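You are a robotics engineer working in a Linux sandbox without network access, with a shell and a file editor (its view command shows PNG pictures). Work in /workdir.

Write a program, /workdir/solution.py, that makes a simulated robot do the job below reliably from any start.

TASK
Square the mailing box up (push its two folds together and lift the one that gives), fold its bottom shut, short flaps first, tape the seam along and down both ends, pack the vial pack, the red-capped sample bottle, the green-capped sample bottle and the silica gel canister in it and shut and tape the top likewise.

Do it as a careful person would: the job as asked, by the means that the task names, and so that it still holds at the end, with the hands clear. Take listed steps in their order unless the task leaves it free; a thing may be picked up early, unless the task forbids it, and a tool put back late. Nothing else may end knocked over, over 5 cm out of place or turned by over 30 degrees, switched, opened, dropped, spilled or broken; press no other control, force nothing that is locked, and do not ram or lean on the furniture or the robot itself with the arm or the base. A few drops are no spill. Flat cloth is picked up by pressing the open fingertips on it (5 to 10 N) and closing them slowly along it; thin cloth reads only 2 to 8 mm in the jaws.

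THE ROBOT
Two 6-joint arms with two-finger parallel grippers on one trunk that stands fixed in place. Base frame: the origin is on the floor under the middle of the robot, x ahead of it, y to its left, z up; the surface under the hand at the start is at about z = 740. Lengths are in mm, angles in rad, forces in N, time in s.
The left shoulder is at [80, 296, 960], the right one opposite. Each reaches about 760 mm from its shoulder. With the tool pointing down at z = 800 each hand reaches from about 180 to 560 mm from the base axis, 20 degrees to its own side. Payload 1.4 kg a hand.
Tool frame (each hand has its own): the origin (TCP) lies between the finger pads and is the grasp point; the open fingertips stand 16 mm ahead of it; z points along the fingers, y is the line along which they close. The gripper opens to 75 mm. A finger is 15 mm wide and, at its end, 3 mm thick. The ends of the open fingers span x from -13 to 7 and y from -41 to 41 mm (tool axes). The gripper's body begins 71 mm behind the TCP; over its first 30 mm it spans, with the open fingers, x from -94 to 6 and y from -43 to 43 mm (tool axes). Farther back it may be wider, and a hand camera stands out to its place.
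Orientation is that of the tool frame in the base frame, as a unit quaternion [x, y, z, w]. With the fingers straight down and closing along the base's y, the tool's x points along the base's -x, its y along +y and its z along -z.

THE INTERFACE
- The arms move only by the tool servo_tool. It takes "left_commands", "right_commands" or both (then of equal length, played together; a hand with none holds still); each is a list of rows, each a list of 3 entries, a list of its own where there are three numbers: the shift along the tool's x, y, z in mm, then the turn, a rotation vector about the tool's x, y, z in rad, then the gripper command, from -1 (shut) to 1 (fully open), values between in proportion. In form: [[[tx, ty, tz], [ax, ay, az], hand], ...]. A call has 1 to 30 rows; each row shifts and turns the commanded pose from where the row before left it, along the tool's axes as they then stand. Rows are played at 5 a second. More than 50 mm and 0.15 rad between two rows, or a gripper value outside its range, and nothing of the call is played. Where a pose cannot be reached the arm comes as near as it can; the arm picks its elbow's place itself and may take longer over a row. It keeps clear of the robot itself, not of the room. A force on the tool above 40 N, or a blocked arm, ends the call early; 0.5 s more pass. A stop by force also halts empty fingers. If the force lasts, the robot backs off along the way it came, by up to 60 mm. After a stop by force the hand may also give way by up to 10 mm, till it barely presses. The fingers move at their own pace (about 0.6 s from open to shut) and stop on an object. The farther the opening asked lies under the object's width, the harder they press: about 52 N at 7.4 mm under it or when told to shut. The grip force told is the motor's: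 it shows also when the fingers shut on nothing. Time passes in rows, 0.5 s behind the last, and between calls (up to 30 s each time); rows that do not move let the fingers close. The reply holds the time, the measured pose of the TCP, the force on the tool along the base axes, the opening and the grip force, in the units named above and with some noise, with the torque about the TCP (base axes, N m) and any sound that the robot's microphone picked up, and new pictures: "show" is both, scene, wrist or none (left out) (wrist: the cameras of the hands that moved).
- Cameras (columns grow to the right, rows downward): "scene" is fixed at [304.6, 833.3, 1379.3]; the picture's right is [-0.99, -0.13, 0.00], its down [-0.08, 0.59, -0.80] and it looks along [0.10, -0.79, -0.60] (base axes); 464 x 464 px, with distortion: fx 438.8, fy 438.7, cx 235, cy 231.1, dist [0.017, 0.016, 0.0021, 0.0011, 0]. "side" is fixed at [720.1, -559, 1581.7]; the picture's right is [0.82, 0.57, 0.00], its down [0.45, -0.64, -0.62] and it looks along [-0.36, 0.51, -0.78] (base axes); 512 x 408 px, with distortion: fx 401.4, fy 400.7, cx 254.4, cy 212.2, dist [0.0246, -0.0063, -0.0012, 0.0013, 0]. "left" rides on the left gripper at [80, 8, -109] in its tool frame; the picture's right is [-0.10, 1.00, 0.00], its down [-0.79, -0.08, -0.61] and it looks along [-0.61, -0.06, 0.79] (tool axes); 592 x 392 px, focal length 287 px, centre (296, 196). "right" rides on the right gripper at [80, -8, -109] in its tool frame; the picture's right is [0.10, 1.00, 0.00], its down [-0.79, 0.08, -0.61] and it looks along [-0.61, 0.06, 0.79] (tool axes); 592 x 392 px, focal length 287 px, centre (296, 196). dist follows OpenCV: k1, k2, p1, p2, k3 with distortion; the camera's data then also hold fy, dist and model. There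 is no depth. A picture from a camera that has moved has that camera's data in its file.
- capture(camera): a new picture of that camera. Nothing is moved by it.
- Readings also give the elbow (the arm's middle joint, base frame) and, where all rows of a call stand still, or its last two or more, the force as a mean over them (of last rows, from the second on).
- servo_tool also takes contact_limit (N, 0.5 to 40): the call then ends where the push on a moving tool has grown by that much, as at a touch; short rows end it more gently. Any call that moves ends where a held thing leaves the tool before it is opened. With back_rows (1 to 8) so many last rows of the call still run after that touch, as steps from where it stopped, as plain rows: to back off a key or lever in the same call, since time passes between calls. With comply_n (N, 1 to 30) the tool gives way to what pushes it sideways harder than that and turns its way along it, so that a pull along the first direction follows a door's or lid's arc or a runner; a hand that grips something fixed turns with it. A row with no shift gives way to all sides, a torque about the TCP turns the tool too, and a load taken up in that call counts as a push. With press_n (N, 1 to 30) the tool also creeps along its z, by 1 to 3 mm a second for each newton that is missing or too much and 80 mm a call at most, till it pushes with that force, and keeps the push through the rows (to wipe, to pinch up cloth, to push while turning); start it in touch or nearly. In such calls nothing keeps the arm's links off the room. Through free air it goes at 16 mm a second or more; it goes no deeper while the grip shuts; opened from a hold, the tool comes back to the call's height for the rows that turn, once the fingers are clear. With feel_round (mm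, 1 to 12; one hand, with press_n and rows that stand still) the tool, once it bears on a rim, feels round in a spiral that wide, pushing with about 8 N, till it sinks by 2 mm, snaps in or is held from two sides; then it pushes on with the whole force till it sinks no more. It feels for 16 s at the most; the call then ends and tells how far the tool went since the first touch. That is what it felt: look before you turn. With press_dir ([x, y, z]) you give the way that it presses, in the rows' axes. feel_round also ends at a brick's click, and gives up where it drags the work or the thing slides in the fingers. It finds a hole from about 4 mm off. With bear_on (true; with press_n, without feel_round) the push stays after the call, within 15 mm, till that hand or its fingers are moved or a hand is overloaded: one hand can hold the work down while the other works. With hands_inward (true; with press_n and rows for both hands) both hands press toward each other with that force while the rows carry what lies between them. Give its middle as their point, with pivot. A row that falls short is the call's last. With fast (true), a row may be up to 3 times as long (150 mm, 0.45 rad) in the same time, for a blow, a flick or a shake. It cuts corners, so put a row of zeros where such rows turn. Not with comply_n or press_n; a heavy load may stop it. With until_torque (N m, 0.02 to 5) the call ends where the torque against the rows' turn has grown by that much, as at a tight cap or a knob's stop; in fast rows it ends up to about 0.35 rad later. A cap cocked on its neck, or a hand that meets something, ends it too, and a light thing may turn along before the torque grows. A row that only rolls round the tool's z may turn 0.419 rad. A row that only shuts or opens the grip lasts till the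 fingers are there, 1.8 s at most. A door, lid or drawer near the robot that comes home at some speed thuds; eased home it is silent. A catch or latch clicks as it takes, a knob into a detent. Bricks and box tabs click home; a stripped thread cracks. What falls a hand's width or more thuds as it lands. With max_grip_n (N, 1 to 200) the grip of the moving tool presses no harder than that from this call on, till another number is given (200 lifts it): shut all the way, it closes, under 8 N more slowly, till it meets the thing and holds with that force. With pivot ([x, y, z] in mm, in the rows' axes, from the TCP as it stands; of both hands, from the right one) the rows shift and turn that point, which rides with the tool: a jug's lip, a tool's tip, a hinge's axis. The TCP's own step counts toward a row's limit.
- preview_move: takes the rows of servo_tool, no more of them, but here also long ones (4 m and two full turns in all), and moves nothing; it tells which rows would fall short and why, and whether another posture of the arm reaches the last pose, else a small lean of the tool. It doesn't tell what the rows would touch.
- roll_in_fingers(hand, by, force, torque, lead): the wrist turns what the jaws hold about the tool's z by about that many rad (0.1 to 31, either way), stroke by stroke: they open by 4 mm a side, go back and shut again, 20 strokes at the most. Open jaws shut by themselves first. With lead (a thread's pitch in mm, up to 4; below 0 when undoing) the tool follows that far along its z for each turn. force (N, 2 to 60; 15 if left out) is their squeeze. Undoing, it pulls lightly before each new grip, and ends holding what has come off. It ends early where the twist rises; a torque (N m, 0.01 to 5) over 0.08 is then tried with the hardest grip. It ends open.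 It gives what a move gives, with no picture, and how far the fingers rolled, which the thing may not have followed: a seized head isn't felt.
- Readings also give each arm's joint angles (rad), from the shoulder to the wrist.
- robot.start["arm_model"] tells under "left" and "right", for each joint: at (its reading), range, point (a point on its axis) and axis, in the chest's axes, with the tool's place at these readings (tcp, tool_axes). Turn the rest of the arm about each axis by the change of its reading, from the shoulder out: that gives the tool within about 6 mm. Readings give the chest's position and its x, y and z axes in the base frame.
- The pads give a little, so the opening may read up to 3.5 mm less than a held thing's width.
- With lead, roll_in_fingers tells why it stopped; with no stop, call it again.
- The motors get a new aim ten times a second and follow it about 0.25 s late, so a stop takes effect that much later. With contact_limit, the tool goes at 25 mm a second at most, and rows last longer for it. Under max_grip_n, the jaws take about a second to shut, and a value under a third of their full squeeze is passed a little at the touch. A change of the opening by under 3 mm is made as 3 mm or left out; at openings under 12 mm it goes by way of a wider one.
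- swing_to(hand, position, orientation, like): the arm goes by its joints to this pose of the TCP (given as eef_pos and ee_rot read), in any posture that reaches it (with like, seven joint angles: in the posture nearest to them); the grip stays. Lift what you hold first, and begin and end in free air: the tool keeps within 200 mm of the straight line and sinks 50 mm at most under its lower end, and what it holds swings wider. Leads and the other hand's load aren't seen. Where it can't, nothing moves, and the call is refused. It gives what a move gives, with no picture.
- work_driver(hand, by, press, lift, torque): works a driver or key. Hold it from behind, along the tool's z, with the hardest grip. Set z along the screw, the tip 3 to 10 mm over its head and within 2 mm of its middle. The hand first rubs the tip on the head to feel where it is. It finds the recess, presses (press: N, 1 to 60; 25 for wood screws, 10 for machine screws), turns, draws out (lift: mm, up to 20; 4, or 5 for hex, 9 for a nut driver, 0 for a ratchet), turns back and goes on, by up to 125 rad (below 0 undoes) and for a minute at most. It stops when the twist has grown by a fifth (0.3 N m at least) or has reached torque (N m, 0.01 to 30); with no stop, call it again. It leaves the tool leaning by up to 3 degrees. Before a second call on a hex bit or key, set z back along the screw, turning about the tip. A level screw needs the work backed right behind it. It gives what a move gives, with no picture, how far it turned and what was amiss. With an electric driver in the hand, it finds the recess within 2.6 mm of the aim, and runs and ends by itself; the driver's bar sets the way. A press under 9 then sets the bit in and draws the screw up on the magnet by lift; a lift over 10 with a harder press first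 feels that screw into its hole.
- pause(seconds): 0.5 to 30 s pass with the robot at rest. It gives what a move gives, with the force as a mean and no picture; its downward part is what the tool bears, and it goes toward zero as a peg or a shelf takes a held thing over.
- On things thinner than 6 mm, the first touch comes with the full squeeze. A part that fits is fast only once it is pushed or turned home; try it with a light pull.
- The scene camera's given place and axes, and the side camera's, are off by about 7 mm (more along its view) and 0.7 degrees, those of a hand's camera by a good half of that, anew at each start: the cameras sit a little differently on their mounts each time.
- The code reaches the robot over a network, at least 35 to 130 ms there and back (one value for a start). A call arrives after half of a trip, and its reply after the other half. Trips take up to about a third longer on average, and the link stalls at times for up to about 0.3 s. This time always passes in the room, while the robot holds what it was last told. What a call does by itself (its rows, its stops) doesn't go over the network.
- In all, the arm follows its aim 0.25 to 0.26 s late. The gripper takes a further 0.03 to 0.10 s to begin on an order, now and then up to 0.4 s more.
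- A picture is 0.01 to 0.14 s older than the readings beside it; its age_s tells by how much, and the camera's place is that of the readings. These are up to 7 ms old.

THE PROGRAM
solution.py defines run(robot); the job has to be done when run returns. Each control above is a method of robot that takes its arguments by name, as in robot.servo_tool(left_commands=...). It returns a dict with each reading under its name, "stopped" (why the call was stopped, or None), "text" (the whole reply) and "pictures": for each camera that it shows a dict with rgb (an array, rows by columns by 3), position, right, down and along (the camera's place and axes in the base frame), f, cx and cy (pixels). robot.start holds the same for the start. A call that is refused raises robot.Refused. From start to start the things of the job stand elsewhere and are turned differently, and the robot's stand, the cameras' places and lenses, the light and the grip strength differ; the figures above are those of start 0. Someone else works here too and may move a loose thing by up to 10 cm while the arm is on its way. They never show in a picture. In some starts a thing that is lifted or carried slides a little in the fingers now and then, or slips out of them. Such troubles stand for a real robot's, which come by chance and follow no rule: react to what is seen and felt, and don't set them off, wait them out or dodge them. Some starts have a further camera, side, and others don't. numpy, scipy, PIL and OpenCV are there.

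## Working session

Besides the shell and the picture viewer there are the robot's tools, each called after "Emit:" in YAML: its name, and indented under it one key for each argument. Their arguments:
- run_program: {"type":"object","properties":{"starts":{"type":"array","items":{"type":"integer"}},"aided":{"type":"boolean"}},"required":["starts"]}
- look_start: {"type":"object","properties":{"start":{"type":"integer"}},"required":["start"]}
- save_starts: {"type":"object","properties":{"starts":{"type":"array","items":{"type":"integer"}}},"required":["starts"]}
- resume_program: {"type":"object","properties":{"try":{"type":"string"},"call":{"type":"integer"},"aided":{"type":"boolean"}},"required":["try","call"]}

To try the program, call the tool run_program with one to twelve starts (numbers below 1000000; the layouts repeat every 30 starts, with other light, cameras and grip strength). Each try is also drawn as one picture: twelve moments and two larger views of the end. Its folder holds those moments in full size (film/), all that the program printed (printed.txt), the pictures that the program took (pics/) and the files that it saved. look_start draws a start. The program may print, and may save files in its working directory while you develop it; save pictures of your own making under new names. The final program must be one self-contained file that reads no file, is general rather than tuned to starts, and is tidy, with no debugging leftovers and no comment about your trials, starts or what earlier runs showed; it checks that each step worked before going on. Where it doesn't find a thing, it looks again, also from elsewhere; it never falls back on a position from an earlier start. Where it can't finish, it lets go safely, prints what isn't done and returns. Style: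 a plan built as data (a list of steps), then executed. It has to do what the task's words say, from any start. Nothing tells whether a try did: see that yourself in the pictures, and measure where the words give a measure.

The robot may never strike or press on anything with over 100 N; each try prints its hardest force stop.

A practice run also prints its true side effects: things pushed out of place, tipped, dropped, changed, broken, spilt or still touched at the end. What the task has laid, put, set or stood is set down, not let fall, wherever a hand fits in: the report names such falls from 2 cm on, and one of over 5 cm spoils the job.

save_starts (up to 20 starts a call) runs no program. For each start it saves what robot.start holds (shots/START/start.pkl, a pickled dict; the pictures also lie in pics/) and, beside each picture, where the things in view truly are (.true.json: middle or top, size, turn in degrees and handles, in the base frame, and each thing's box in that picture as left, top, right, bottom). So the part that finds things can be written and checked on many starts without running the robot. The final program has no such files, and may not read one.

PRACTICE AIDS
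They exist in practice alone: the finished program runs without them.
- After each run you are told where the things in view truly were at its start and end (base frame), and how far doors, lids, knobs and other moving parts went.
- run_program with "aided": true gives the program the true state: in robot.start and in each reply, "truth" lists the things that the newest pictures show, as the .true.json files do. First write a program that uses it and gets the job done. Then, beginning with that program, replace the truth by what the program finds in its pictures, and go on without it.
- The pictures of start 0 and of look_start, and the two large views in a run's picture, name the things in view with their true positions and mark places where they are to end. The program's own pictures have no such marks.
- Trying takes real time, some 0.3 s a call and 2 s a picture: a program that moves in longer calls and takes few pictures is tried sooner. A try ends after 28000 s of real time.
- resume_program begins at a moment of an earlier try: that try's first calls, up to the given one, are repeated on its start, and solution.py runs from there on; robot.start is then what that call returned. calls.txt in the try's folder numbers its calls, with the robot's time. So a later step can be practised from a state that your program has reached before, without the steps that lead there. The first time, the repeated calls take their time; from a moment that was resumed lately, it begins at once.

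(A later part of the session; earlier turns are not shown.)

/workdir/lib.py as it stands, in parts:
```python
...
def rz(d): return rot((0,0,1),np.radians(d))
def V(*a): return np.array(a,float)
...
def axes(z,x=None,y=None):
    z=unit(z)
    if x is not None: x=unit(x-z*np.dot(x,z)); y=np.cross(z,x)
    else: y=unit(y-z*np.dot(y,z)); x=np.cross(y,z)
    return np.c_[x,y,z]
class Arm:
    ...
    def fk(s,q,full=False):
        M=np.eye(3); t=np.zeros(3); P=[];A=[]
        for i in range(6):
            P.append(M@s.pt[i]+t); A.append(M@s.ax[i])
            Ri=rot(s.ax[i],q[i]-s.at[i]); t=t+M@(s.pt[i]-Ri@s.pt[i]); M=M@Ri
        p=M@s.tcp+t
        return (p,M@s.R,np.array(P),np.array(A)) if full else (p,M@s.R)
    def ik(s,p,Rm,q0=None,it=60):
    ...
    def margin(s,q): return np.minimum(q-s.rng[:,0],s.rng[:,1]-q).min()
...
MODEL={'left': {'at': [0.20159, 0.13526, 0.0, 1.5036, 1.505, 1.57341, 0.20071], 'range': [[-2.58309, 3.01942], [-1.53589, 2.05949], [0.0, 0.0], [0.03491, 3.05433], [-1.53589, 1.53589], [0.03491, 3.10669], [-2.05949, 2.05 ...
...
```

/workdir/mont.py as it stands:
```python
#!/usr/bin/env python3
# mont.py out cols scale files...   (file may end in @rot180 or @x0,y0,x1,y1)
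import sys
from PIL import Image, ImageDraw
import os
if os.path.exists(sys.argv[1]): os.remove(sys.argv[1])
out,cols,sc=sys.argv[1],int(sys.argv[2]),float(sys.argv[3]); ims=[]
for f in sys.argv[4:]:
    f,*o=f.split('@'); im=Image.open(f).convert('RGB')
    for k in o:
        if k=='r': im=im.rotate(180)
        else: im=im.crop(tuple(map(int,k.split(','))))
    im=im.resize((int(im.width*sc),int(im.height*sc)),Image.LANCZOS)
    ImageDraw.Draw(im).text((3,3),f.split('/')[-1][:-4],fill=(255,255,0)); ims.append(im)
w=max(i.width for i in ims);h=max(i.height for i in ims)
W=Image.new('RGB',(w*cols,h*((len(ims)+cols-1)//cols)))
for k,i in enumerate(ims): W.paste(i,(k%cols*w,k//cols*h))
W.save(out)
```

```bash
cd /workdir; cat exp/sq.py; echo ------; cat exp/turn.py; echo ------; cat exp/e7.py; cat mk; ls runs runs/012_start0 runs/012_start0/*/
```

```text
def square(b,top,verbose=True):
    C,u,w=boxframe(b)
    RL=tilted(u,w,30); RR=tilted(u,w,-12); out=lambda R:R[:,1]*np.sign(R[:,1]@u)
    rt=lambda p,R,g=75:tip(p,R)-out(R)*g/2
    b.move(left=(tip(C-225*u+40*Z,RL),RL,-1),right=(rt(C+225*u+40*Z,RR),RR,1),step=40)
    b.move(left=(tip(C-225*u-4*Z,RL),RL),right=(rt(C+225*u-4*Z,RR),RR),step=8)
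    for F in (20,26,31):
        b.move(left=b.push('left',tip(C-208*u,RL),RL,F*u-3*Z),right=b.push('right',rt(C+202*u,RR),RR,-F*u-1*Z),step=12,hold=2)
        b.move(right=b.push('right',rt(C+201*u+28*Z,RR),RR,-F*u+1*Z),step=6,hold=2)
        if wallang(snap(b,f'F{F}'))>6: break
    H=C+35*u+3.5*Z
    def cradle(ph,F,lift=0):
        a=np.radians(ph); td=max(12,ph/2) if ph<90 else 90-ph/2; t=np.radians(td); R=tilted(u,w,-td)
        e=u*np.cos(a)+Z*np.sin(a); K=H+170*e+3.5*Z+u*(3.5*np.tan(np.pi/2-a/2) if td>=90-ph else 2)
        I=K-u*(75*np.sin(a+t)/np.sin(a) if td>=90-ph else 75/np.cos(t))
        return b.push('right',tip(I+out(R)*37.5,R)+lift*Z,R,F)
    for ph,F in ((20,16),(30,10),(45,7),(60,5),(75,4)):
        b.move(left=b.push('left',tip(C-208*u,RL),RL,F*u-3*Z),right=cradle(ph,-F*u,5),step=10,hold=1)
        if verbose: snap(b,f'ph{ph} F{F}')
    b.move(right=cradle(92,-6*Z-2*u),step=10); snap(b,'cr')
    b.move(left=(tip(C-240*u+20*Z,RL),RL),step=10); b.move(left=(V(300,330,950),D))
    for ph in range(100,top+1,10):
        b.move(right=cradle(ph,-6*Z-1*u),step=10)
        if verbose or ph==top: snap(b,f'ph{ph}')
    b.move(right=[cradle(ph,-1*Z) for ph in range(top,99,-10)],step=10); snap(b,'back')
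    p,R=b.cmd['right']; b.move(right=(p+25*u+40*Z,R),step=8); snap(b,'rel')
------
SG={'left':-1,'right':1}
def turn(b,O,B,th,z1,O1=None,dl=25,t=25,F=7):
    u=B[:,0]*[1,1,0]; u=unit(u)*np.sign(-u[1]); w=np.cross(Z,u); t=np.radians(t)
    def pose(h,c,a,gap,F):
        s=SG[h]; R=rot(-u,np.radians(a+dl))@axes(w*np.sin(t)-s*u*np.cos(t),y=s*Z)
        return b.push(h,tip(c+s*u*(124+gap),R),R,-s*F*u)+(1,)
    a0=0 if th>0 else 90
    both=lambda *a:{h:pose(h,*a) for h in SG}
    b.jmove(**both(O+40*Z,a0,50,0)); b.move(**both(O,a0,20,0)); b.move(**both(O,a0,0,F),step=8,hold=1); snap(b,'squeezed')
    O1=O if O1 is None else O1; top=V(O1[0],O1[1],740+178)
    W=[both(V(O[0],O[1],900),a0,0,F)]+[both(top,a0+th*f,0,F) for f in (.25,.5,.75,1)]
    b.move(**{h:[x[h] for x in W] for h in SG},step=15,ang=.1); snap(b,'turned')
    c=V(O1[0],O1[1],z1)
    b.move(**both(c,a0+th,0,F),step=8,hold=1); snap(b,'down')
    b.move(**both(c,a0+th,25,0),step=8); b.move(**both(c+50*Z,a0+th,50,0))
------
SG={'left':-1,'right':1}
def turn(b,O,B,th,z1,O1=None,dl=25,t=25,F=7):
    u=B[:,0]*[1,1,0]; u=unit(u)*np.sign(-u[1]); w=np.cross(Z,u); t=np.radians(t)
    def pose(h,c,a,gap,F):
        s=SG[h]; R=rot(-u,np.radians(a+dl))@axes(w*np.sin(t)-s*u*np.cos(t),y=s*Z)
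        return b.push(h,tip(c+s*u*(124+gap),R),R,-s*F*u)+(1,)
    a0=0 if th>0 else 90
    both=lambda *a:{h:pose(h,*a) for h in SG}
    b.jmove(**both(O+40*Z,a0,50,0)); b.move(**both(O,a0,20,0)); b.move(**both(O,a0,0,F),step=8,hold=1); snap(b,'squeezed')
    O1=O if O1 is None else O1; top=V(O1[0],O1[1],740+178)
    W=[both(V(O[0],O[1],900),a0,0,F)]+[both(top,a0+th*f,0,F) for f in (.25,.5,.75,1)]
    b.move(**{h:[x[h] for x in W] for h in SG},step=15,ang=.1); snap(b,'turned')
    c=V(O1[0],O1[1],z1)
    b.move(**both(c,a0+th,0,F),step=8,hold=1); snap(b,'down')
    b.move(**both(c,a0+th,25,0),step=8); b.move(**both(c+50*Z,a0+th,50,0))
def main(b):
    O,B=boxpose(b); print(O,B)
    b.move(right=(V(400,-250,980),b.cmd['right'][1]))
    turn(b,O,B,90,873,O1=V(420,0,0))
    O,B=boxpose(b); print(O,B)
    u=B[:,0]; v=np.cross(Z,u); top=O+50*Z
    def pose(h,al,r=62,gap=0,t=40):
        s=SG[h]; a=np.radians(al); t=np.radians(t); R=axes(-s*u*np.sin(t)-Z*np.cos(t),x=s*u)
        e=-s*u*np.sin(a)+Z*np.cos(a); n=s*u*np.cos(a)+Z*np.sin(a)
        return (tip(top+s*118*u+r*e+(6+gap)*n,R),R,-1)
    b.jmove(**{h:pose(h,0,gap=40) for h in SG})
    for al in (45,90,135,160):
        b.move(**{h:[pose(h,a) for a in range(0,al+1,15)] for h in SG},step=12,hold=1); snap(b,f'to{al}')
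        b.move(**{h:[pose(h,a) for a in range(al,-1,-15)] for h in SG},step=15,hold=1); snap(b,'back')
    b.cap('scene'); b.cap('left')
#!/usr/bin/env python3
# mk file [run call]
import sys,pickle,glob,py_compile
s=open('/workdir/lib.py').read()+open(sys.argv[1]).read()
if len(sys.argv)>2:
    d=glob.glob(f'/workdir/runs/{int(sys.argv[2]):03d}_*')[0]; n=int(sys.argv[3]); L=pickle.load(open(d+'/log.pkl','rb'))
    base=L[0][0].get('_base',0); T={}
    for e in L[:n-base+1]:
        for t in e[0].get('truth') or []: T[t['name'].replace('mailing box ','')]=t
    e=L[n-base]; print(d,e[0].get('time_s'),open(d+'/calls.txt').read().split('\n')[n-1])
    s+=f"\nRESUME={repr(({h:(c[0].tolist(),c[1].tolist()) for h,c in e[1].items()},{h:float(g) for h,g in e[2].items()},T))}\nBASE={n}\n"
open('/workdir/solution.py','w').write(s); py_compile.compile('/workdir/solution.py',doraise=True)
runs:
003_start0
004_start0
005_start0
006_start0
007_start0
008_start0
009_start0
010_start0
011_start0
012_start0

runs/012_start0:
calls.txt
film
film.png
log.pkl
pics
printed.txt
solution.py

runs/012_start0/film/:
00_0s.png
01_13s.png
02_23s.png
03_29s.png
04_40s.png
05_53s.png
06_67s.png
07_73s.png
08_85s.png
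09_92s.png
10_107s.png
11_113s.png

runs/012_start0/pics/:
049_side.json
049_side.png
050_side.json
050_side.png
051_scene.json
051_scene.png
057_side.json
057_side.png
060_side.json
060_side.png
062_side.json
062_side.png
066_side.json
066_side.png
067_scene.json
067_scene.png
071_side.json
071_side.png
074_side.json
074_side.png
076_side.json
076_side.png
079_side.json
079_side.png
081_side.json
081_side.png
084_side.json
084_side.png
087_side.json
087_side.png
089_side.json
089_side.png
090_scene.json
090_scene.png
091_left.json
091_left.png
```

```bash
cd /workdir; cat runs/012_start0/printed.txt | head -30; ./mont.py tmp/m.png 3 1.0 runs/012_start0/pics/{050,057,060,062}_side.png runs/012_start0/film/0{5,6}*.png
```

```text
pose rw=88 bw=92 lw=88 [426.0, 31.0, 742.0] -89.0 0
[426.5  29.  829. ] [[ 0.  0. -1.]
 [-1.  0. -0.]
 [ 0.  1.  0.]]
squeezed L [414. 168. 833.] [-2.  8.  3.] R [ 428. -113.  834.] [-1. -6.  1.] rw=88 lw=88 bw=92 [432.0, 31.0, 742.0] -87.0 0
turned L [422. 127. 938.] [-2. -0.  2.] R [ 426. -130.  934.] [-1. -1.  2.] rw=74 lw=74 btf=2 bw=106 [360.0, 51.0, 742.0] -87.0 0
down L [423. 126. 896.] [-0. -0.  4.] R [ 424. -130.  884.] [-0. -1. -1.] rw=45 lw=45 bw=135 [358.0, 117.0, 743.0] -86.0 1
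pose lw=47 bw=133 rw=47 [356.0, 141.0, 742.0] -82.0 0
[363.5  83.5 806. ] [[ 0.1  0.  -1. ]
 [-1.  -0.  -0.1]
 [-0.   1.   0. ]]
to45 L [354. 171. 919.] [-0. -0.  0.] R [375.  -6. 918.] [-1. -0. -0.] bw=133 rw=47 lw=47 [356.0, 141.0, 742.0] -82.0 0
back L [346. 216. 928.] [ 0. -1. -1.] R [383. -48. 927.] [ 2.  1. -0.] bw=133 rw=47 lw=47 [356.0, 141.0, 742.0] -82.0 0
to90 L [356. 148. 876.] [-1.  0.  1.] R [376.  17. 880.] [ 0. -0.  2.] bw=141 rw=39 lw=39 [354.0, 157.0, 742.0] -82.0 0
back L [346. 216. 927.] [3. 0. 0.] R [383. -48. 928.] [2. 1. 0.] bw=134 rw=46 lw=46 [354.0, 157.0, 742.0] -82.0 0
to135 L [355. 163. 829.] [ 1. -0.  0.] R [377.   7. 833.] [-0.  1.  0.] bw=159 rw=21 lw=21 [351.0, 182.0, 742.0] -82.0 0
back L [346. 217. 928.] [ 0. -1. -0.] R [384. -48. 927.] [ 2.  0. -1.] bw=150 rw=30 lw=30 [351.0, 182.0, 742.0] -82.0 0
to160 L [353. 174. 819.] [-1.  0.  1.] R [378.  -5. 822.] [0. 1. 2.] bw=163 rw=17 lw=17 [351.0, 183.0, 742.0] -82.0 0
back L [346. 205. 926.] [-1. -1. -1.] R [381. -38. 928.] [ 1.  2. -0.] bw=154 rw=26 lw=26 [350.0, 184.0, 742.0] -82.0 0
```

View /workdir/tmp/m.png

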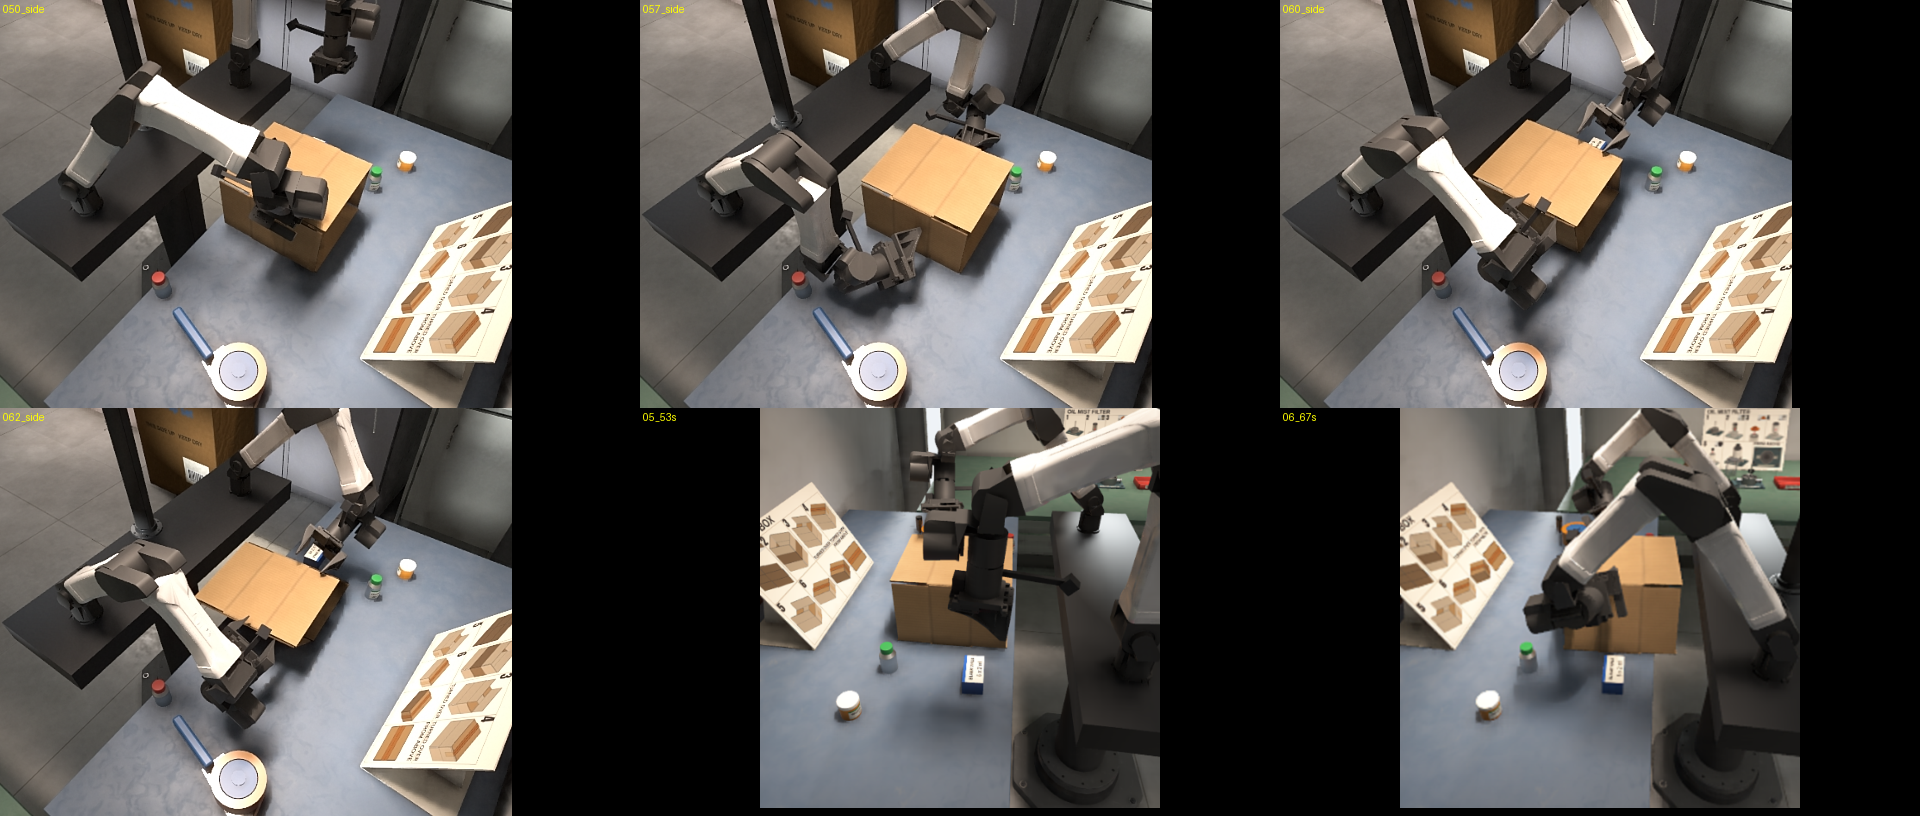

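```bash
cd /workdir; ls exp tmp runs/00[3-6]*/pics | head -120; cat vis.py mont.py; cat shots/0/pics/*scene.true.json | head -c 2500
```

```text
exp:
e1.py
e2.py
e3.py
e4.py
e5.py
e6.py
e7.py
sq.py
turn.py

runs/003_start0/pics:
000_left.json
000_left.png
000_right.json
000_right.png
000_scene.json
000_scene.png
000_side.json
000_side.png
002_right.json
002_right.png

runs/004_start0/pics:
000_left.json
000_left.png
000_right.json
000_right.png
000_scene.json
000_scene.png
000_side.json
000_side.png
002_right.json
002_right.png
004_right.json
004_right.png
006_right.json
006_right.png
008_right.json
008_right.png
011_right.json
011_right.png
015_right.json
015_right.png
017_right.json
017_right.png
019_right.json
019_right.png
022_right.json
022_right.png
024_right.json
024_right.png
025_side.json
025_side.png

runs/005_start0/pics:
000_left.json
000_left.png
000_right.json
000_right.png
000_scene.json
000_scene.png
000_side.json
000_side.png
010_right.json
010_right.png
025_right.json
025_right.png
027_right.json
027_right.png
029_right.json
029_right.png
032_right.json
032_right.png
034_right.json
034_right.png
037_left.json
037_left.png
039_left.json
039_left.png
041_left.json
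041_left.png
043_left.json
043_left.png
046_left.json
046_left.png
048_left.json
048_left.png
050_left.json
050_left.png

runs/006_start0/pics:
000_left.json
000_left.png
000_right.json
000_right.png
000_scene.json
000_scene.png
000_side.json
000_side.png
003_side.json
003_side.png
004_left.json
004_left.png
005_right.json
005_right.png
008_side.json
008_side.png
010_side.json
010_side.png
012_side.json
012_side.png
014_side.json
014_side.png
017_side.json
017_side.png
019_side.json
019_side.png
021_side.json
021_side.png
import numpy as np, json, cv2
from PIL import Image
def load(f):
    f=f.rsplit('.',1)[0] if f.endswith(('.png','.json')) else f
    c=json.load(open(f+'.json')); c={k:(np.array(v) if isinstance(v,list) else v) for k,v in c.items()}
    c['rgb']=np.array(Image.open(f+'.png').convert('RGB')); return c
def proj(c,P):
    M=np.array([c['right'],c['down'],c['along']]); X=(np.asarray(P,float)-c['position'])@M.T
    x,y=X[...,0]/X[...,2],X[...,1]/X[...,2]
    if 'dist' in c:
        k1,k2,p1,p2,k3=c['dist']; r=x*x+y*y; k=1+k1*r+k2*r*r+k3*r**3
        x,y=x*k+2*p1*x*y+p2*(r+2*x*x),y*k+p1*(r+2*y*y)+2*p2*x*y
    return np.stack([c['f']*x+c['cx'],c.get('fy',c['f'])*y+c['cy']],-1)
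def ortho(c,o,u,v,W,H,s):
    a,b=np.meshgrid(np.arange(W)-W/2,np.arange(H)-H/2)
    P=np.array(o)+a[...,None]*np.array(u)/s+b[...,None]*np.array(v)/s
    m=proj(c,P).astype(np.float32); return cv2.remap(c['rgb'],m[...,0],m[...,1],cv2.INTER_CUBIC)
def grid(im,s,step=20):
    im=im.copy(); H,W=im.shape[:2]
    for k in range(-400,401,step):
        x=int(W/2+k*s); y=int(H/2+k*s)
        for kk in range(-400,401,step): cv2.circle(im,(x,int(H/2+kk*s)),1,(0,255,0),-1)
        cv2.putText(im,str(k),(x-8,10),0,.3,(255,255,0)); cv2.putText(im,str(-k),(0,y+3),0,.3,(255,255,0))
    return im
#!/usr/bin/env python3
# mont.py out cols scale files...   (file may end in @rot180 or @x0,y0,x1,y1)
import sys
from PIL import Image, ImageDraw
import os
if os.path.exists(sys.argv[1]): os.remove(sys.argv[1])
out,cols,sc=sys.argv[1],int(sys.argv[2]),float(sys.argv[3]); ims=[]
for f in sys.argv[4:]:
    f,*o=f.split('@'); im=Image.open(f).convert('RGB')
    for k in o:
        if k=='r': im=im.rotate(180)
        else: im=im.crop(tuple(map(int,k.split(','))))
    im=im.resize((int(im.width*sc),int(im.height*sc)),Image.LANCZOS)
    ImageDraw.Draw(im).text((3,3),f.split('/')[-1][:-4],fill=(255,255,0)); ims.append(im)
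w=max(i.width for i in ims);h=max(i.height for i in ims)
W=Image.new('RGB',(w*cols,h*((len(ims)+cols-1)//cols)))
for k,i in enumerate(ims): W.paste(i,(k%cols*w,k//cols*h))
W.save(out)
{"time_s": 0.0, "things": [{"name": "mailing box", "centre": [427.0, 32.0, 742.0], "size": [240.0, 101.0, 4.0], "yaw": -87.0, "tilt": 0, "foot_top_z": [740.0, 743.0], "box": [199, 272, 248, 277]}, {"name": "vial pack", "centre": [358.0, 258.0, 759.0], "size": [80.0, 45.0, 38.0], "yaw": -87.0, "tilt": 0, "foot_top_z": [740.0, 778.0], "box": [234, 287, 260, 332]}, {"name": "mailing box inside", "top": [383.0, 30.0, 828.0], "size": [228.0, 158.0], "yaw": -87.0}, {"name": "red-capped sample bottle", "centre": [301.0, -331.0, 775.0], "size": [38.0, 38.0, 70.0], "yaw": -74.0, "tilt": 0, "foot_top_z": [740.0, 810.0], "box": [286, 145, 295, 172]}, {"name": "green-capped sample bottle", "centre": [554.0, 244.0, 775.0], "size": [38.0, 38.0, 70.0], "yaw": 61.0, "tilt": 0, "foot_top_z": [740.0, 810.0], "box": [138, 271, 160, 309]}, {"name": "silica gel canister", "centre": [598.0, 375.0, 761.0], "size": [44.0, 44.0, 42.0], "yaw": -93.0, "tilt": 0, "foot_top_z": [740.0, 782.0], "box": [88, 328, 118, 363]}, {"name": "mailing box back bottom flap", "centre": [341.0, -142.0, 752.0], "handles": [[309.0, -183.0, 752.0]], "moves": "turns", "axis": [0.05, -1.0, 0.0], "pivot": [385.0, -140.0, 752.0], "now": 0.0, "shut_open": [90.0, 0.0], "box": [251, 177, 287, 226]}, {"name": "mailing box right bottom flap", "centre": [347.0, -177.0, 745.0], "handles": [[311.0, -151.0, 744.0]], "moves": "turns", "axis": [-0.05, 1.0, -0.03], "pivot": [390.0, -175.0, 745.0], "now": -0.0, "shut_open": [90.0, 0.0]}, {"name": "mailing box back wall", "centre": [435.0, -138.0, 752.0], "moves": "turns", "axis": [-1.0, -0.05, 0.0], "pivot":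 [441.0, -258.0, 750.0], "now": 178.0, "shut_open": [90.0, 0.0], "box": [209, 173, 255, 225]}, {"name": "mailing box right wall", "centre": [437.0, -173.0, 745.0], "moves": "turns", "axis": [-1.0, -0.05, 0.0], "pivot": [433.0, -88.0, 743.0], "now": 2.0, "shut_open": [90.0, 0.0]}, {"name": "mailing box front bottom flap", "centre": [333.0, 28.0, 742.0], "handles": [[297.0, 65.0, 742.0]], "moves": "turns", "axis": [-0.05, 1.0, 0.0], "pivot": [377.0, 30.0, 742.0], "now": 0.0, "shut_open": [90.0, 0.0], "box": [247, 225, 288, 278]}, {"name": "mailing box left bottom flap", "centre": [336.0, 63.0, 749.0], "handles": [[302.0, 34.0, 750.0]], "moves": "turns", "axis": [0.05, -1.0, 0.03], "pivot": [379.0, 65.0, 749.0], "now": 0.0, "shut_open": [90.0, 0.0], "box": [246, 225, 286, 277]}, {"name": "mailing box left wall", "centre": [426.0, 67.0, 749.0], "moves": "turns", "axis":
```

```bash
cd /workdir; cat exp/e3.py | head -50; ./mont.py tmp/m.png 3 1.0 runs/005_start0/pics/0{37,39,41,43,46,48}_left.png
```

```text
def main(b):
    C,u,w=boxframe(b)
    def snap(tag):
        b.cap('side'); m=b.truth['mailing box']
        print(tag,'L',b.pose('left')[0],b.F('left'),'R',b.pose('right')[0],b.F('right'),'rw',b.truth['right wall']['now'],b.truth['left wall']['now'],m['centre'],m['tilt'])
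    for tl,tr in ((0,0),(30,-15),(45,45)):
        RL=axes(-Z*np.cos(np.radians(tl))+u*np.sin(np.radians(tl)),x=-w); RR=axes(-Z*np.cos(np.radians(tr))-u*np.sin(np.radians(tr)),x=-w)
        tipL=lambda p:p-16*RL[:,2]; tipR=lambda p:p-16*RR[:,2]
        b.move(left=(tipL(C-230*u+60*Z),RL,-1),right=(tipR(C+230*u+60*Z),RR,-1),step=40)
        b.move(left=(tipL(C-230*u-4*Z),RL),right=(tipR(C+230*u-4*Z),RR))
        for F in (5,12,20,28,34):
            b.move(left=b.push('left',tipL(C-208*u+0*Z),RL,F*u-3*Z),right=b.push('right',tipR(C+208*u+0*Z),RR,-F*u-2*Z),step=15,hold=2); snap(f'{tl} {tr} F{F}')
            if b.last['stopped'] or b.truth['right wall']['now']>10: break
        else:
            for z in (10,30):
                b.move(right=b.push('right',tipR(C+208*u+z*Z),RR,-F*u+2*Z),step=10,hold=2); snap(f'z{z}')
        if b.truth['right wall']['now']>10: break
        b.move(left=(tipL(C-212*u),RL),right=(tipR(C+212*u),RR),step=20)
        b.move(left=(tipL(C-240*u+20*Z),RL),right=(tipR(C+240*u+20*Z),RR)); snap('rel'); C,u,w=boxframe(b)
```

View /workdir/tmp/m.png

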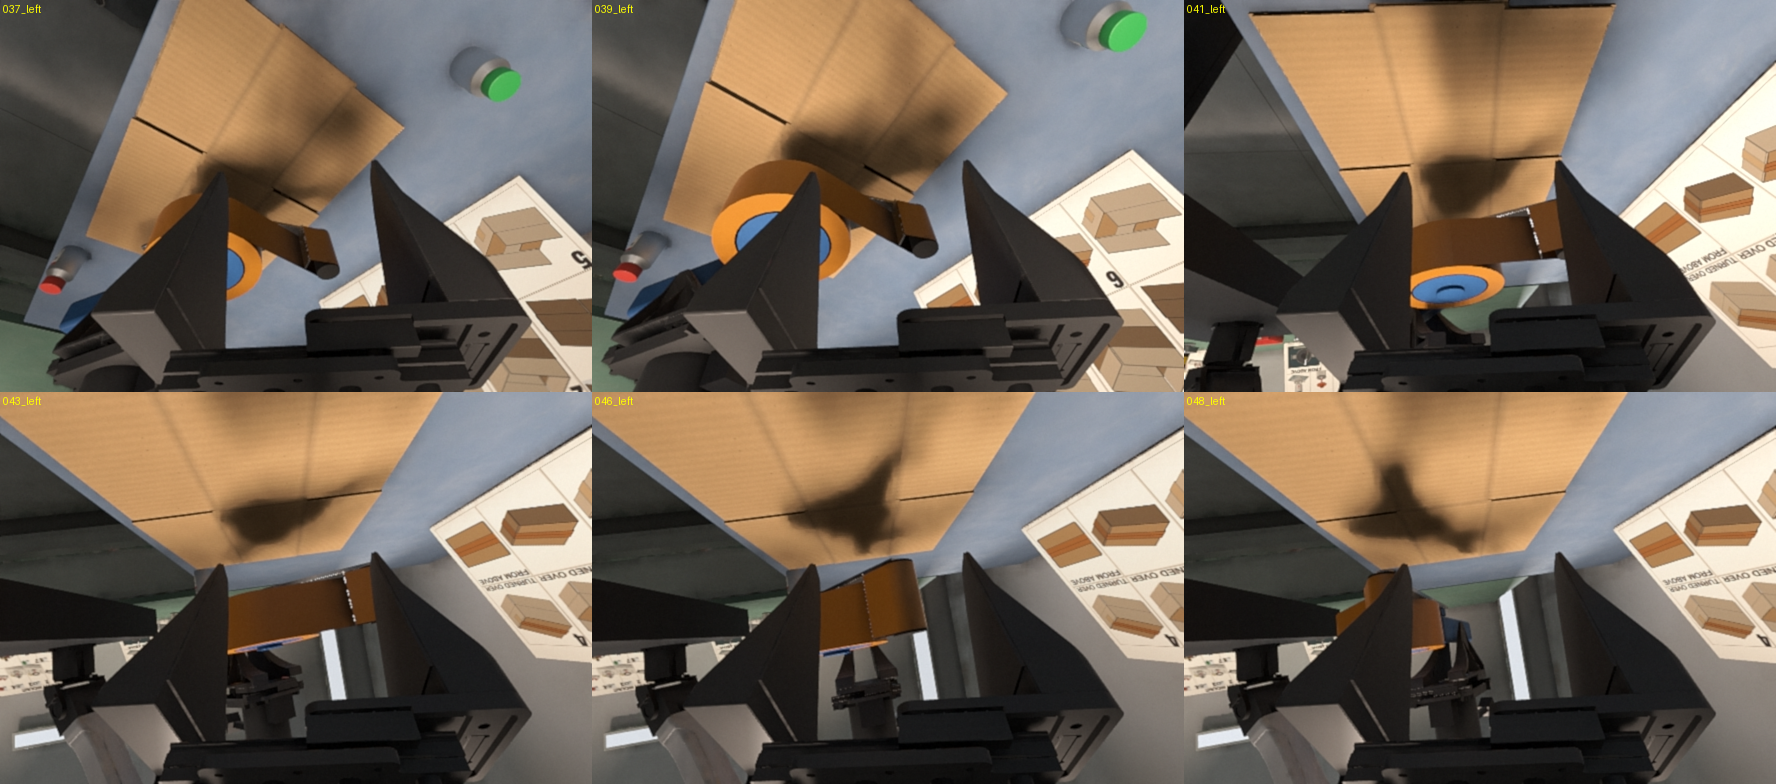

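```bash
cd /workdir; cat exp/e2.py | head -40; ./mont.py tmp/m.png 3 1.0 runs/004_start0/pics/0{02,04,06,08}_right.png runs/005_start0/pics/0{10,25}_right.png
```

```text
def run(robot):
    b=Bot(robot); C,u,w=boxframe(b); print(C,u,w)
    def snap(tag):
        b.cap('side'); b.rep('left',tag); b.rep('right'); print('   ',b.angles(), b.truth.get('mailing box',{}).get('centre'),b.truth.get('mailing box',{}).get('tilt'))
    RL=axes(-Z*np.cos(.5)+u*np.sin(.5),x=-w); RR=axes(-Z*np.cos(.6)-u*np.sin(.6),x=-w)
    tipL=lambda p:p-16*RL[:,2]; tipR=lambda p:p-16*RR[:,2]
    b.move(left=(tipL(C-225*u+80*Z),RL,-1),right=(tipR(C+225*u+80*Z),RR,-1),step=40)
    b.move(left=(tipL(C-225*u-4*Z),RL),right=(tipR(C+225*u-4*Z),RR)); snap('down')
    b.cap('left');b.cap('right')
    b.move(left=(tipL(C-200*u-4*Z),RL),right=(tipR(C+195*u-4*Z),RR),step=8); snap('in')
    b.move(left=(tipL(C-195*u-4*Z),RL),right=(tipR(C+185*u+0*Z),RR),step=8); snap('in2')
    for ph in (8,16,30,45,60,75,90,100,110,120):
        a=np.radians(ph); r=150
        b.move(right=(tipR(C+35*u+r*(u*np.cos(a)+Z*np.sin(a))),RR),step=10); snap(f'ph{ph}')
    b.move(right=(tipR(C+150*u+170*Z),RR),step=10); snap('rel')
    b.r.pause(seconds=10); snap('wait')
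```

View /workdir/tmp/m.png

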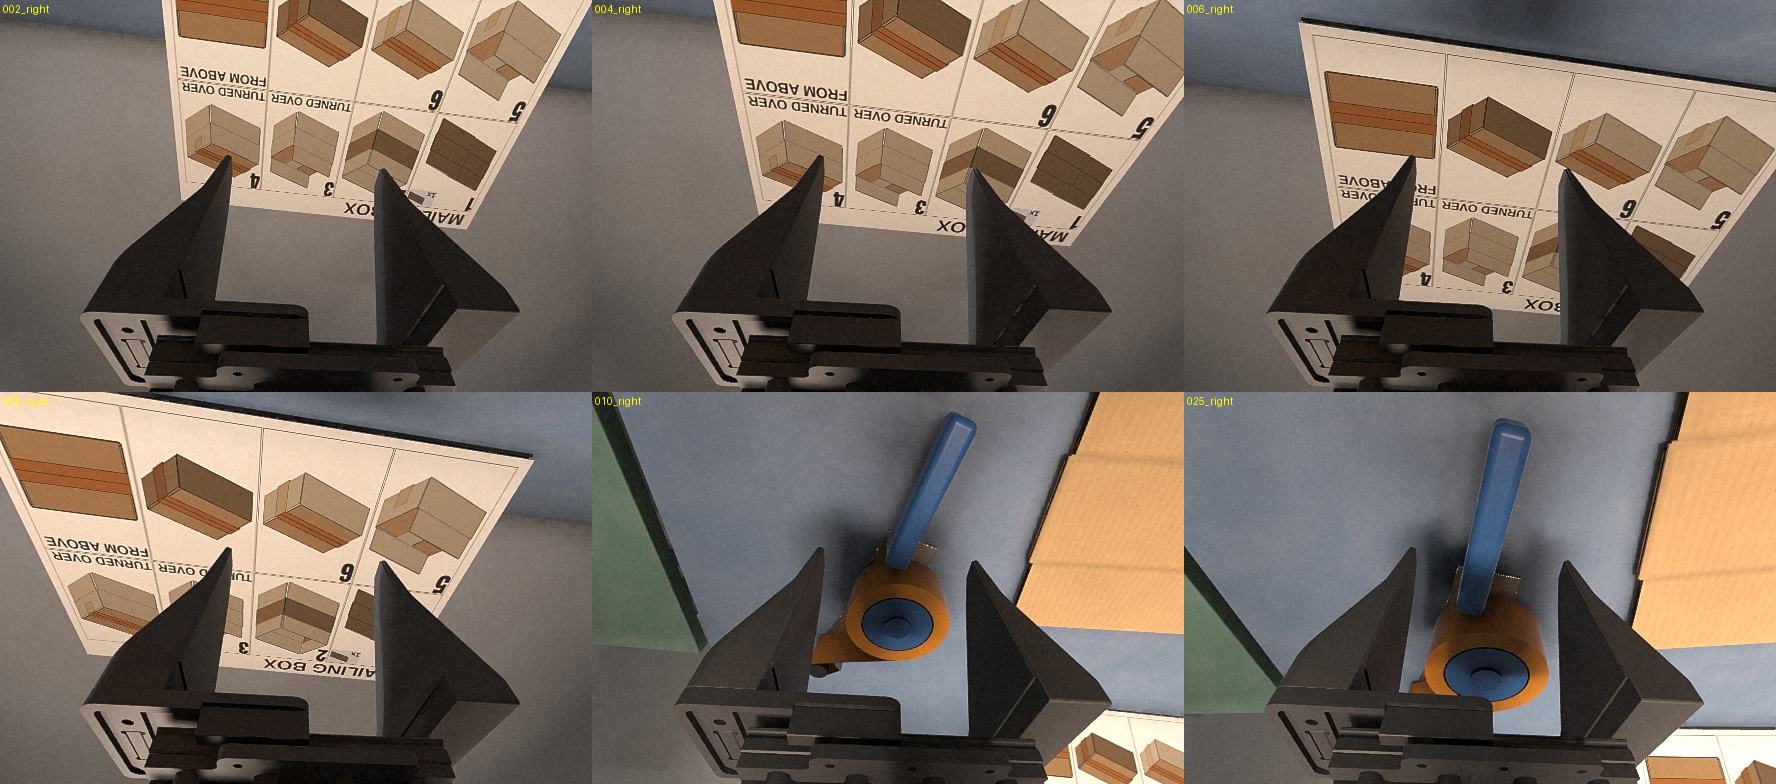

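```bash
cd /workdir; ./mont.py tmp/m.png 3 1.0 runs/004_start0/pics/0{11,15,17,19,22,24}_right.png; grep -n "gun" -i runs/005_start0/solution.py | head; tail -25 runs/005_start0/solution.py
```

```text
79:    b.cap('right'); g=b.truth['blue tape gun']; print(g)
88:    b.grip(h,-1); b.rep(h); b.cap(h); print(b.truth['blue tape gun'])
89:    b.move(right=(hd+V(0,0,130),R),step=15); b.rep(h); b.cap(h); print(b.truth['blue tape gun'])
91:        b.move(left=(pl,Rl)); b.rep('left'); b.cap('left'); print(b.truth['blue tape gun'])
92:    b.move(right=(V(380,-150,900),rz(60)@D)); b.rep(h); b.cap(h); print(b.truth['blue tape gun'])
    for i in range(3): b.move(right=(None,None)); b.rep(h,'zero')
    b.move(right=(V(400,-150,900),D)); b.rep(h); print(b.last['text']); print(b.last.keys())
    for i in range(3): b.move(right=(None,None)); b.rep(h,'zero')
    b.move(right=(V(430,-400,900),D)); b.rep(h)
    b.cap('right'); g=b.truth['blue tape gun']; print(g)
    Y=rz(g['yaw']); c=np.array(g['centre']); hd=np.array(g['handles'][0]); print(Y.T@(hd-c))
    # stiffness on the table
    b.move(right=(V(400,-520,790),D,-1)); b.rep(h)
    for z in (770,762,756,750,744,738,732,726): b.move(right=(V(400,-520,z),D),hold=2); b.rep(h,f'z{z}')
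    b.move(right=(V(400,-520,860),D,1)); b.rep(h)
    R=rz(6)@Y@D
    b.move(right=(hd+V(0,0,70),R)); b.rep(h); b.cap(h)
    b.move(right=(hd+V(0,0,0),R)); b.rep(h); b.cap(h)
    b.grip(h,-1); b.rep(h); b.cap(h); print(b.truth['blue tape gun'])
    b.move(right=(hd+V(0,0,130),R),step=15); b.rep(h); b.cap(h); print(b.truth['blue tape gun'])
    def look(pl,Rl):
        b.move(left=(pl,Rl)); b.rep('left'); b.cap('left'); print(b.truth['blue tape gun'])
    b.move(right=(V(380,-150,900),rz(60)@D)); b.rep(h); b.cap(h); print(b.truth['blue tape gun'])
    look(V(400,130,960),rz(-45)@D)
    look(V(440,80,950),rz(-45)@D)
    look(V(450,130,900),rz(-80)@ry(-20)@D)
    look(V(450,130,860),rz(-80)@ry(-45)@D)
    b.move(right=(V(420,-150,900),rz(90)@D)); b.rep(h); b.cap('left')
    b.move(right=(V(420,-150,900),rz(110)@D)); b.rep(h); b.cap('left')
    b.move(right=(V(420,-150,900),rz(90)@rx(-40)@D)); b.rep(h); b.cap('left')
```

View /workdir/tmp/m.png

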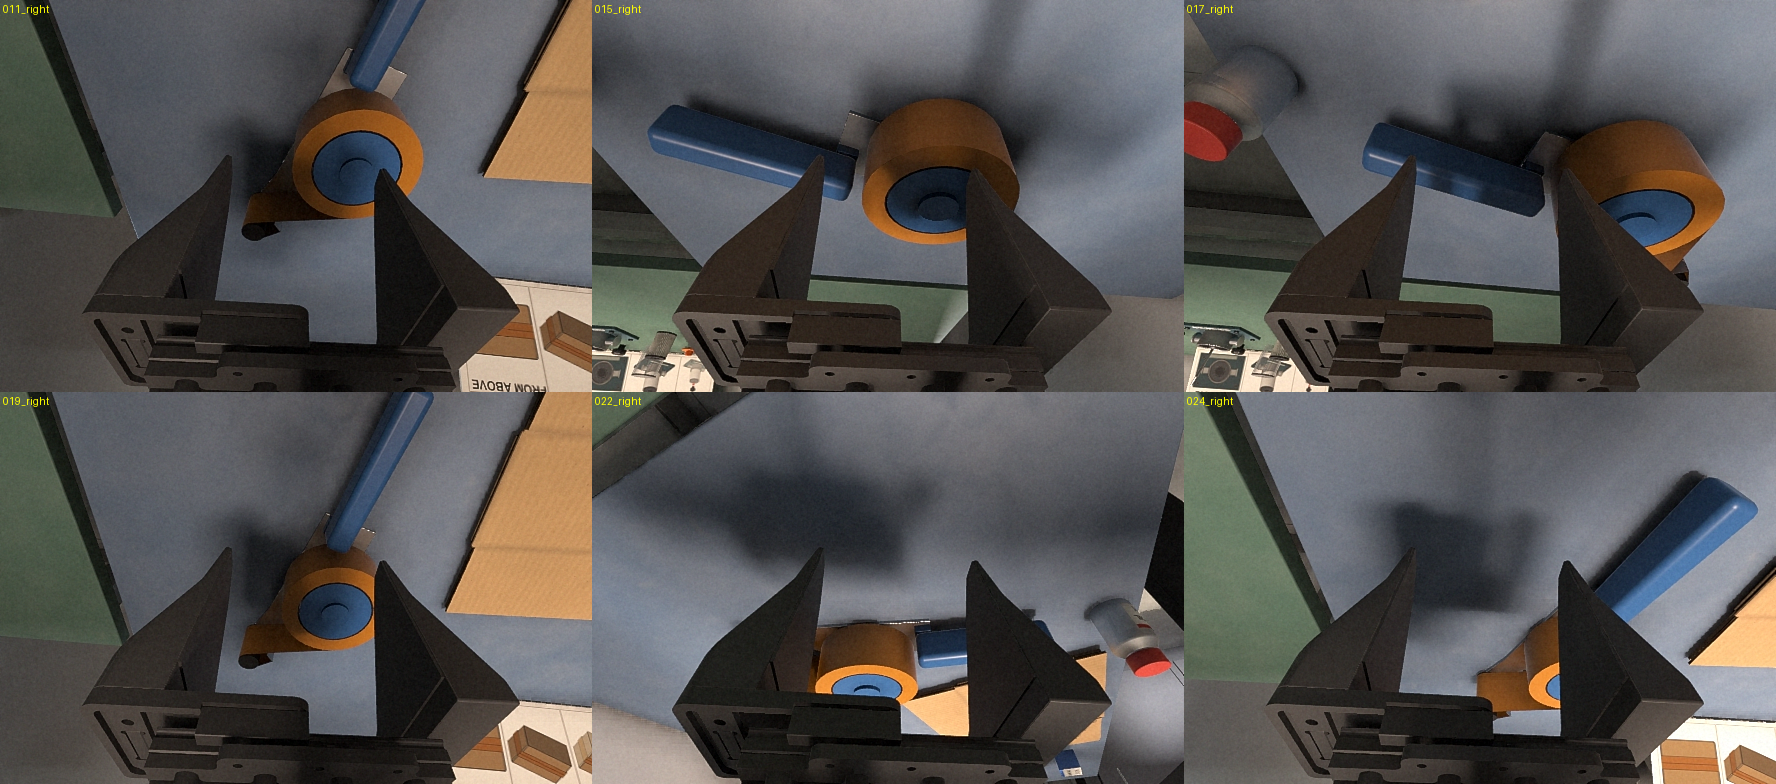

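```bash
cd /workdir; cat > tmp/ikstudy.py <<'E'
import sys; sys.path.insert(0,'/workdir')
from lib import *
A=Arm(MODEL['right'],V(0,0,959.8))
def gunR(d,lam):
    l=np.radians(lam); X=-Z*np.cos(l)-d*np.sin(l); Y=-d*np.cos(l)+Z*np.sin(l); return np.c_[X,Y,np.cross(X,Y)]
def tool(roller,G,flip,gam,gx):
    p=roller+G@V(gx-141.5,-17+50.5,0); g=np.radians(gam)
    R=G@axes(V(np.sin(g),0,-np.cos(g)),x=V(1 if flip else -1,0,0)); return p,R
def path(c,d,H):
    e=135.5
    return [(c-e*d+(H-50)*Z,0),(c-e*d+H*Z,8),(c-110*d+(H+12)*Z,20),(c+(H+12)*Z,25),(c+120*d+(H+12)*Z,25),(c+e*d+(H-55)*Z,42),(c+e*d+(H-55)*Z,15)]
def test(c,az,H,flip,gam,gx,v=False):
    d=rz(az)@V(1,0,0); best=(-9,)
    for q0 in ([0,.3,1.3,0,1.57,0],[0,.3,1.3,0,2.8,0],[0,.3,1.3,0,.3,0],[0,.3,1.3,1.3,.3,1.5],[0,.3,1.3,1.3,2.8,-1.5],[0,.3,1.3,1.3,.3,-1.5],[0,.3,1.3,1.3,2.8,1.5]):
        q=q0; m=9; Q=[]
        for r,l in path(c,d,H):
            q,e=A.ik(*tool(r,gunR(d,l),flip,gam,gx),q,100); m=min(m,A.margin(q) if e<1 else -e/100); Q.append(q)
            if m<best[0]: break
        if m>best[0]: best=(m,Q)
    if v: print(np.degrees(np.array(best[1])).round())
    return np.degrees(best[0])
if __name__=='__main__':
  for flip,gam in ((1,0),(1,20),(0,20)):
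    for az in ((120,135,150,165,180) if flip else (180,195,210)):
        print('flip',flip,'gam',gam,'az',az,' | '.join(' '.join(f"{min(test(V(x,y,0),az,H,flip,gam,-55) for H in (850,935)):4.0f}" for y in (-100,0,100)) for x in (400,450,500)))
E
time python3 tmp/ikstudy.py
```

```text
flip 1 gam 0 az 120   21   28   30 |   22   30   33 |   24   34   37
flip 1 gam 0 az 135   13   23   33 |   14   24   37 |   16   25   39
flip 1 gam 0 az 150    5   15   25 |    7   15   26 |   10   17   27
flip 1 gam 0 az 165  -53    9   16 |  -32   10   17 |    1   11   -7
flip 1 gam 0 az 180  -34  -20   11 |  -39    2  -12 |  -14  -20  -35
flip 1 gam 20 az 120   27   26 -301 |   33   30 -350 |   39   35 -362
flip 1 gam 20 az 135   33   35   35 |   38   41   40 |   44   47   43
flip 1 gam 20 az 150   21   40   46 |   21   43   46 |   24   31   -8
flip 1 gam 20 az 165    6   22   39 |   -7   -4  -14 |  -24  -23  -38
flip 1 gam 20 az 180  -14  -14  -22 |  -27  -27  -45 |  -52  -48  -53
flip 0 gam 20 az 180  -36  -50 -217 |  -22  -41  -62 |  -45  -48  -75
flip 0 gam 20 az 195  -47  -26  -46 | -242  -48  -64 |  -76  -71  -85
flip 0 gam 20 az 210 -209  -56  -60 | -187  -77  -79 | -167  -99 -105
real	3m6.178s
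user	3m4.411s
sys	0m0.235s
```

```bash
cd /workdir; python3 - <<'E'
from lib import *
np.set_printoptions(precision=2)
for h in MODEL:
    A=Arm(MODEL[h],V(0,0,959.8)); s=A.ax[0][2]
    for q in ([0,0,np.pi/2,np.pi/2,np.pi/2,0],[0,0,np.pi/2,0,np.pi/2,0],[.1,0,np.pi/2,np.pi/2,np.pi/2+.1,.1]):
        p,R,P,X=A.fk(np.array(q),True); print(h,q,'\n',p,R.T.ravel(),'\n',np.c_[P,X])
E
```

```text
left [0, 0, 1.5707963267948966, 1.5707963267948966, 1.5707963267948966, 0] 
 [ 280.98  300.01 1043.54] [-1. -0.  0. -0.  1.  0. -0.  0. -1.] 
 [[  60.    300.    918.9     0.      0.     -1.  ]
 [  80.    300.01  959.8    -0.      1.      0.  ]
 [  80.04  299.94 1223.82   -0.      1.     -0.  ]
 [ 324.95  299.98 1283.81   -0.      1.      0.  ]
 [ 364.49  300.07 1209.8     1.      0.     -0.  ]
 [ 324.96  300.04 1174.51    0.     -0.      1.  ]]
left [0, 0, 1.5707963267948966, 0, 1.5707963267948966, 0] 
 [ 565.22  300.02 1239.84] [-0. -0. -1. -0.  1. -0.  1.  0. -0.] 
 [[  60.    300.    918.9     0.      0.     -1.  ]
 [  80.    300.01  959.8    -0.      1.      0.  ]
 [  80.04  299.94 1223.82   -0.      1.     -0.  ]
 [ 324.95  299.98 1283.81   -0.      1.      0.  ]
 [ 398.96  300.07 1323.36    0.      0.      1.  ]
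 [ 434.25  300.05 1283.82   -1.     -0.      0.  ]]
left [0.1, 0, 1.5707963267948966, 1.5707963267948966, 1.6707963267948966, 0.1] 
 [ 281.32  290.1  1043.92] [-1.    0.   -0.01 -0.    1.    0.1   0.01  0.1  -0.99] 
 [[  60.    300.    918.9     0.      0.     -1.  ]
 [  79.9   298.01  959.8     0.1     1.      0.  ]
 [  79.93  297.94 1223.82    0.1     1.     -0.  ]
 [ 323.62  273.53 1283.81    0.1     1.      0.  ]
 [ 362.98  269.67 1209.8     1.     -0.1    -0.  ]
 [ 323.99  277.1  1174.69   -0.01   -0.1     0.99]]
right [0, 0, 1.5707963267948966, 1.5707963267948966, 1.5707963267948966, 0] 
 [ 280.98 -300.01 1043.5 ] [-1.  0. -0.  0.  1.  0.  0.  0. -1.] 
 [[  60.   -300.    918.9     0.      0.      1.  ]
 [  80.   -299.93  959.8    -0.      1.      0.  ]
 [  79.94 -299.98 1223.75   -0.      1.      0.  ]
 [ 325.01 -299.93 1283.79   -0.      1.     -0.  ]
 [ 364.5  -300.02 1209.82   -1.     -0.     -0.  ]
 [ 325.03 -300.02 1174.49    0.      0.     -1.  ]]
right [0, 0, 1.5707963267948966, 0, 1.5707963267948966, 0] 
 [ 565.3  -300.01 1239.76] [ 0.  0. -1. -0.  1.  0.  1.  0.  0.] 
 [[  60.   -300.    918.9     0.      0.      1.  ]
 [  80.   -299.93  959.8    -0.      1.      0.  ]
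 [  79.94 -299.98 1223.75   -0.      1.      0.  ]
 [ 325.01 -299.93 1283.79   -0.      1.     -0.  ]
 [ 398.98 -300.02 1323.28    0.      0.     -1.  ]
 [ 434.31 -300.02 1283.81    1.      0.      0.  ]]
right [0.1, 0, 1.5707963267948966, 1.5707963267948966, 1.6707963267948966, 0.1] 
 [ 281.32 -290.09 1043.89] [-1.   -0.   -0.01  0.    1.   -0.1   0.01 -0.1  -1.  ] 
 [[  60.   -300.    918.9     0.      0.      1.  ]
 [  79.89 -297.94  959.8    -0.1     1.      0.  ]
 [  79.84 -297.99 1223.75   -0.1     1.      0.  ]
 [ 323.68 -273.47 1283.79   -0.1     1.     -0.  ]
 [ 362.99 -269.62 1209.82   -1.     -0.1    -0.  ]
 [ 324.06 -277.07 1174.66    0.01   -0.1    -1.  ]]
```

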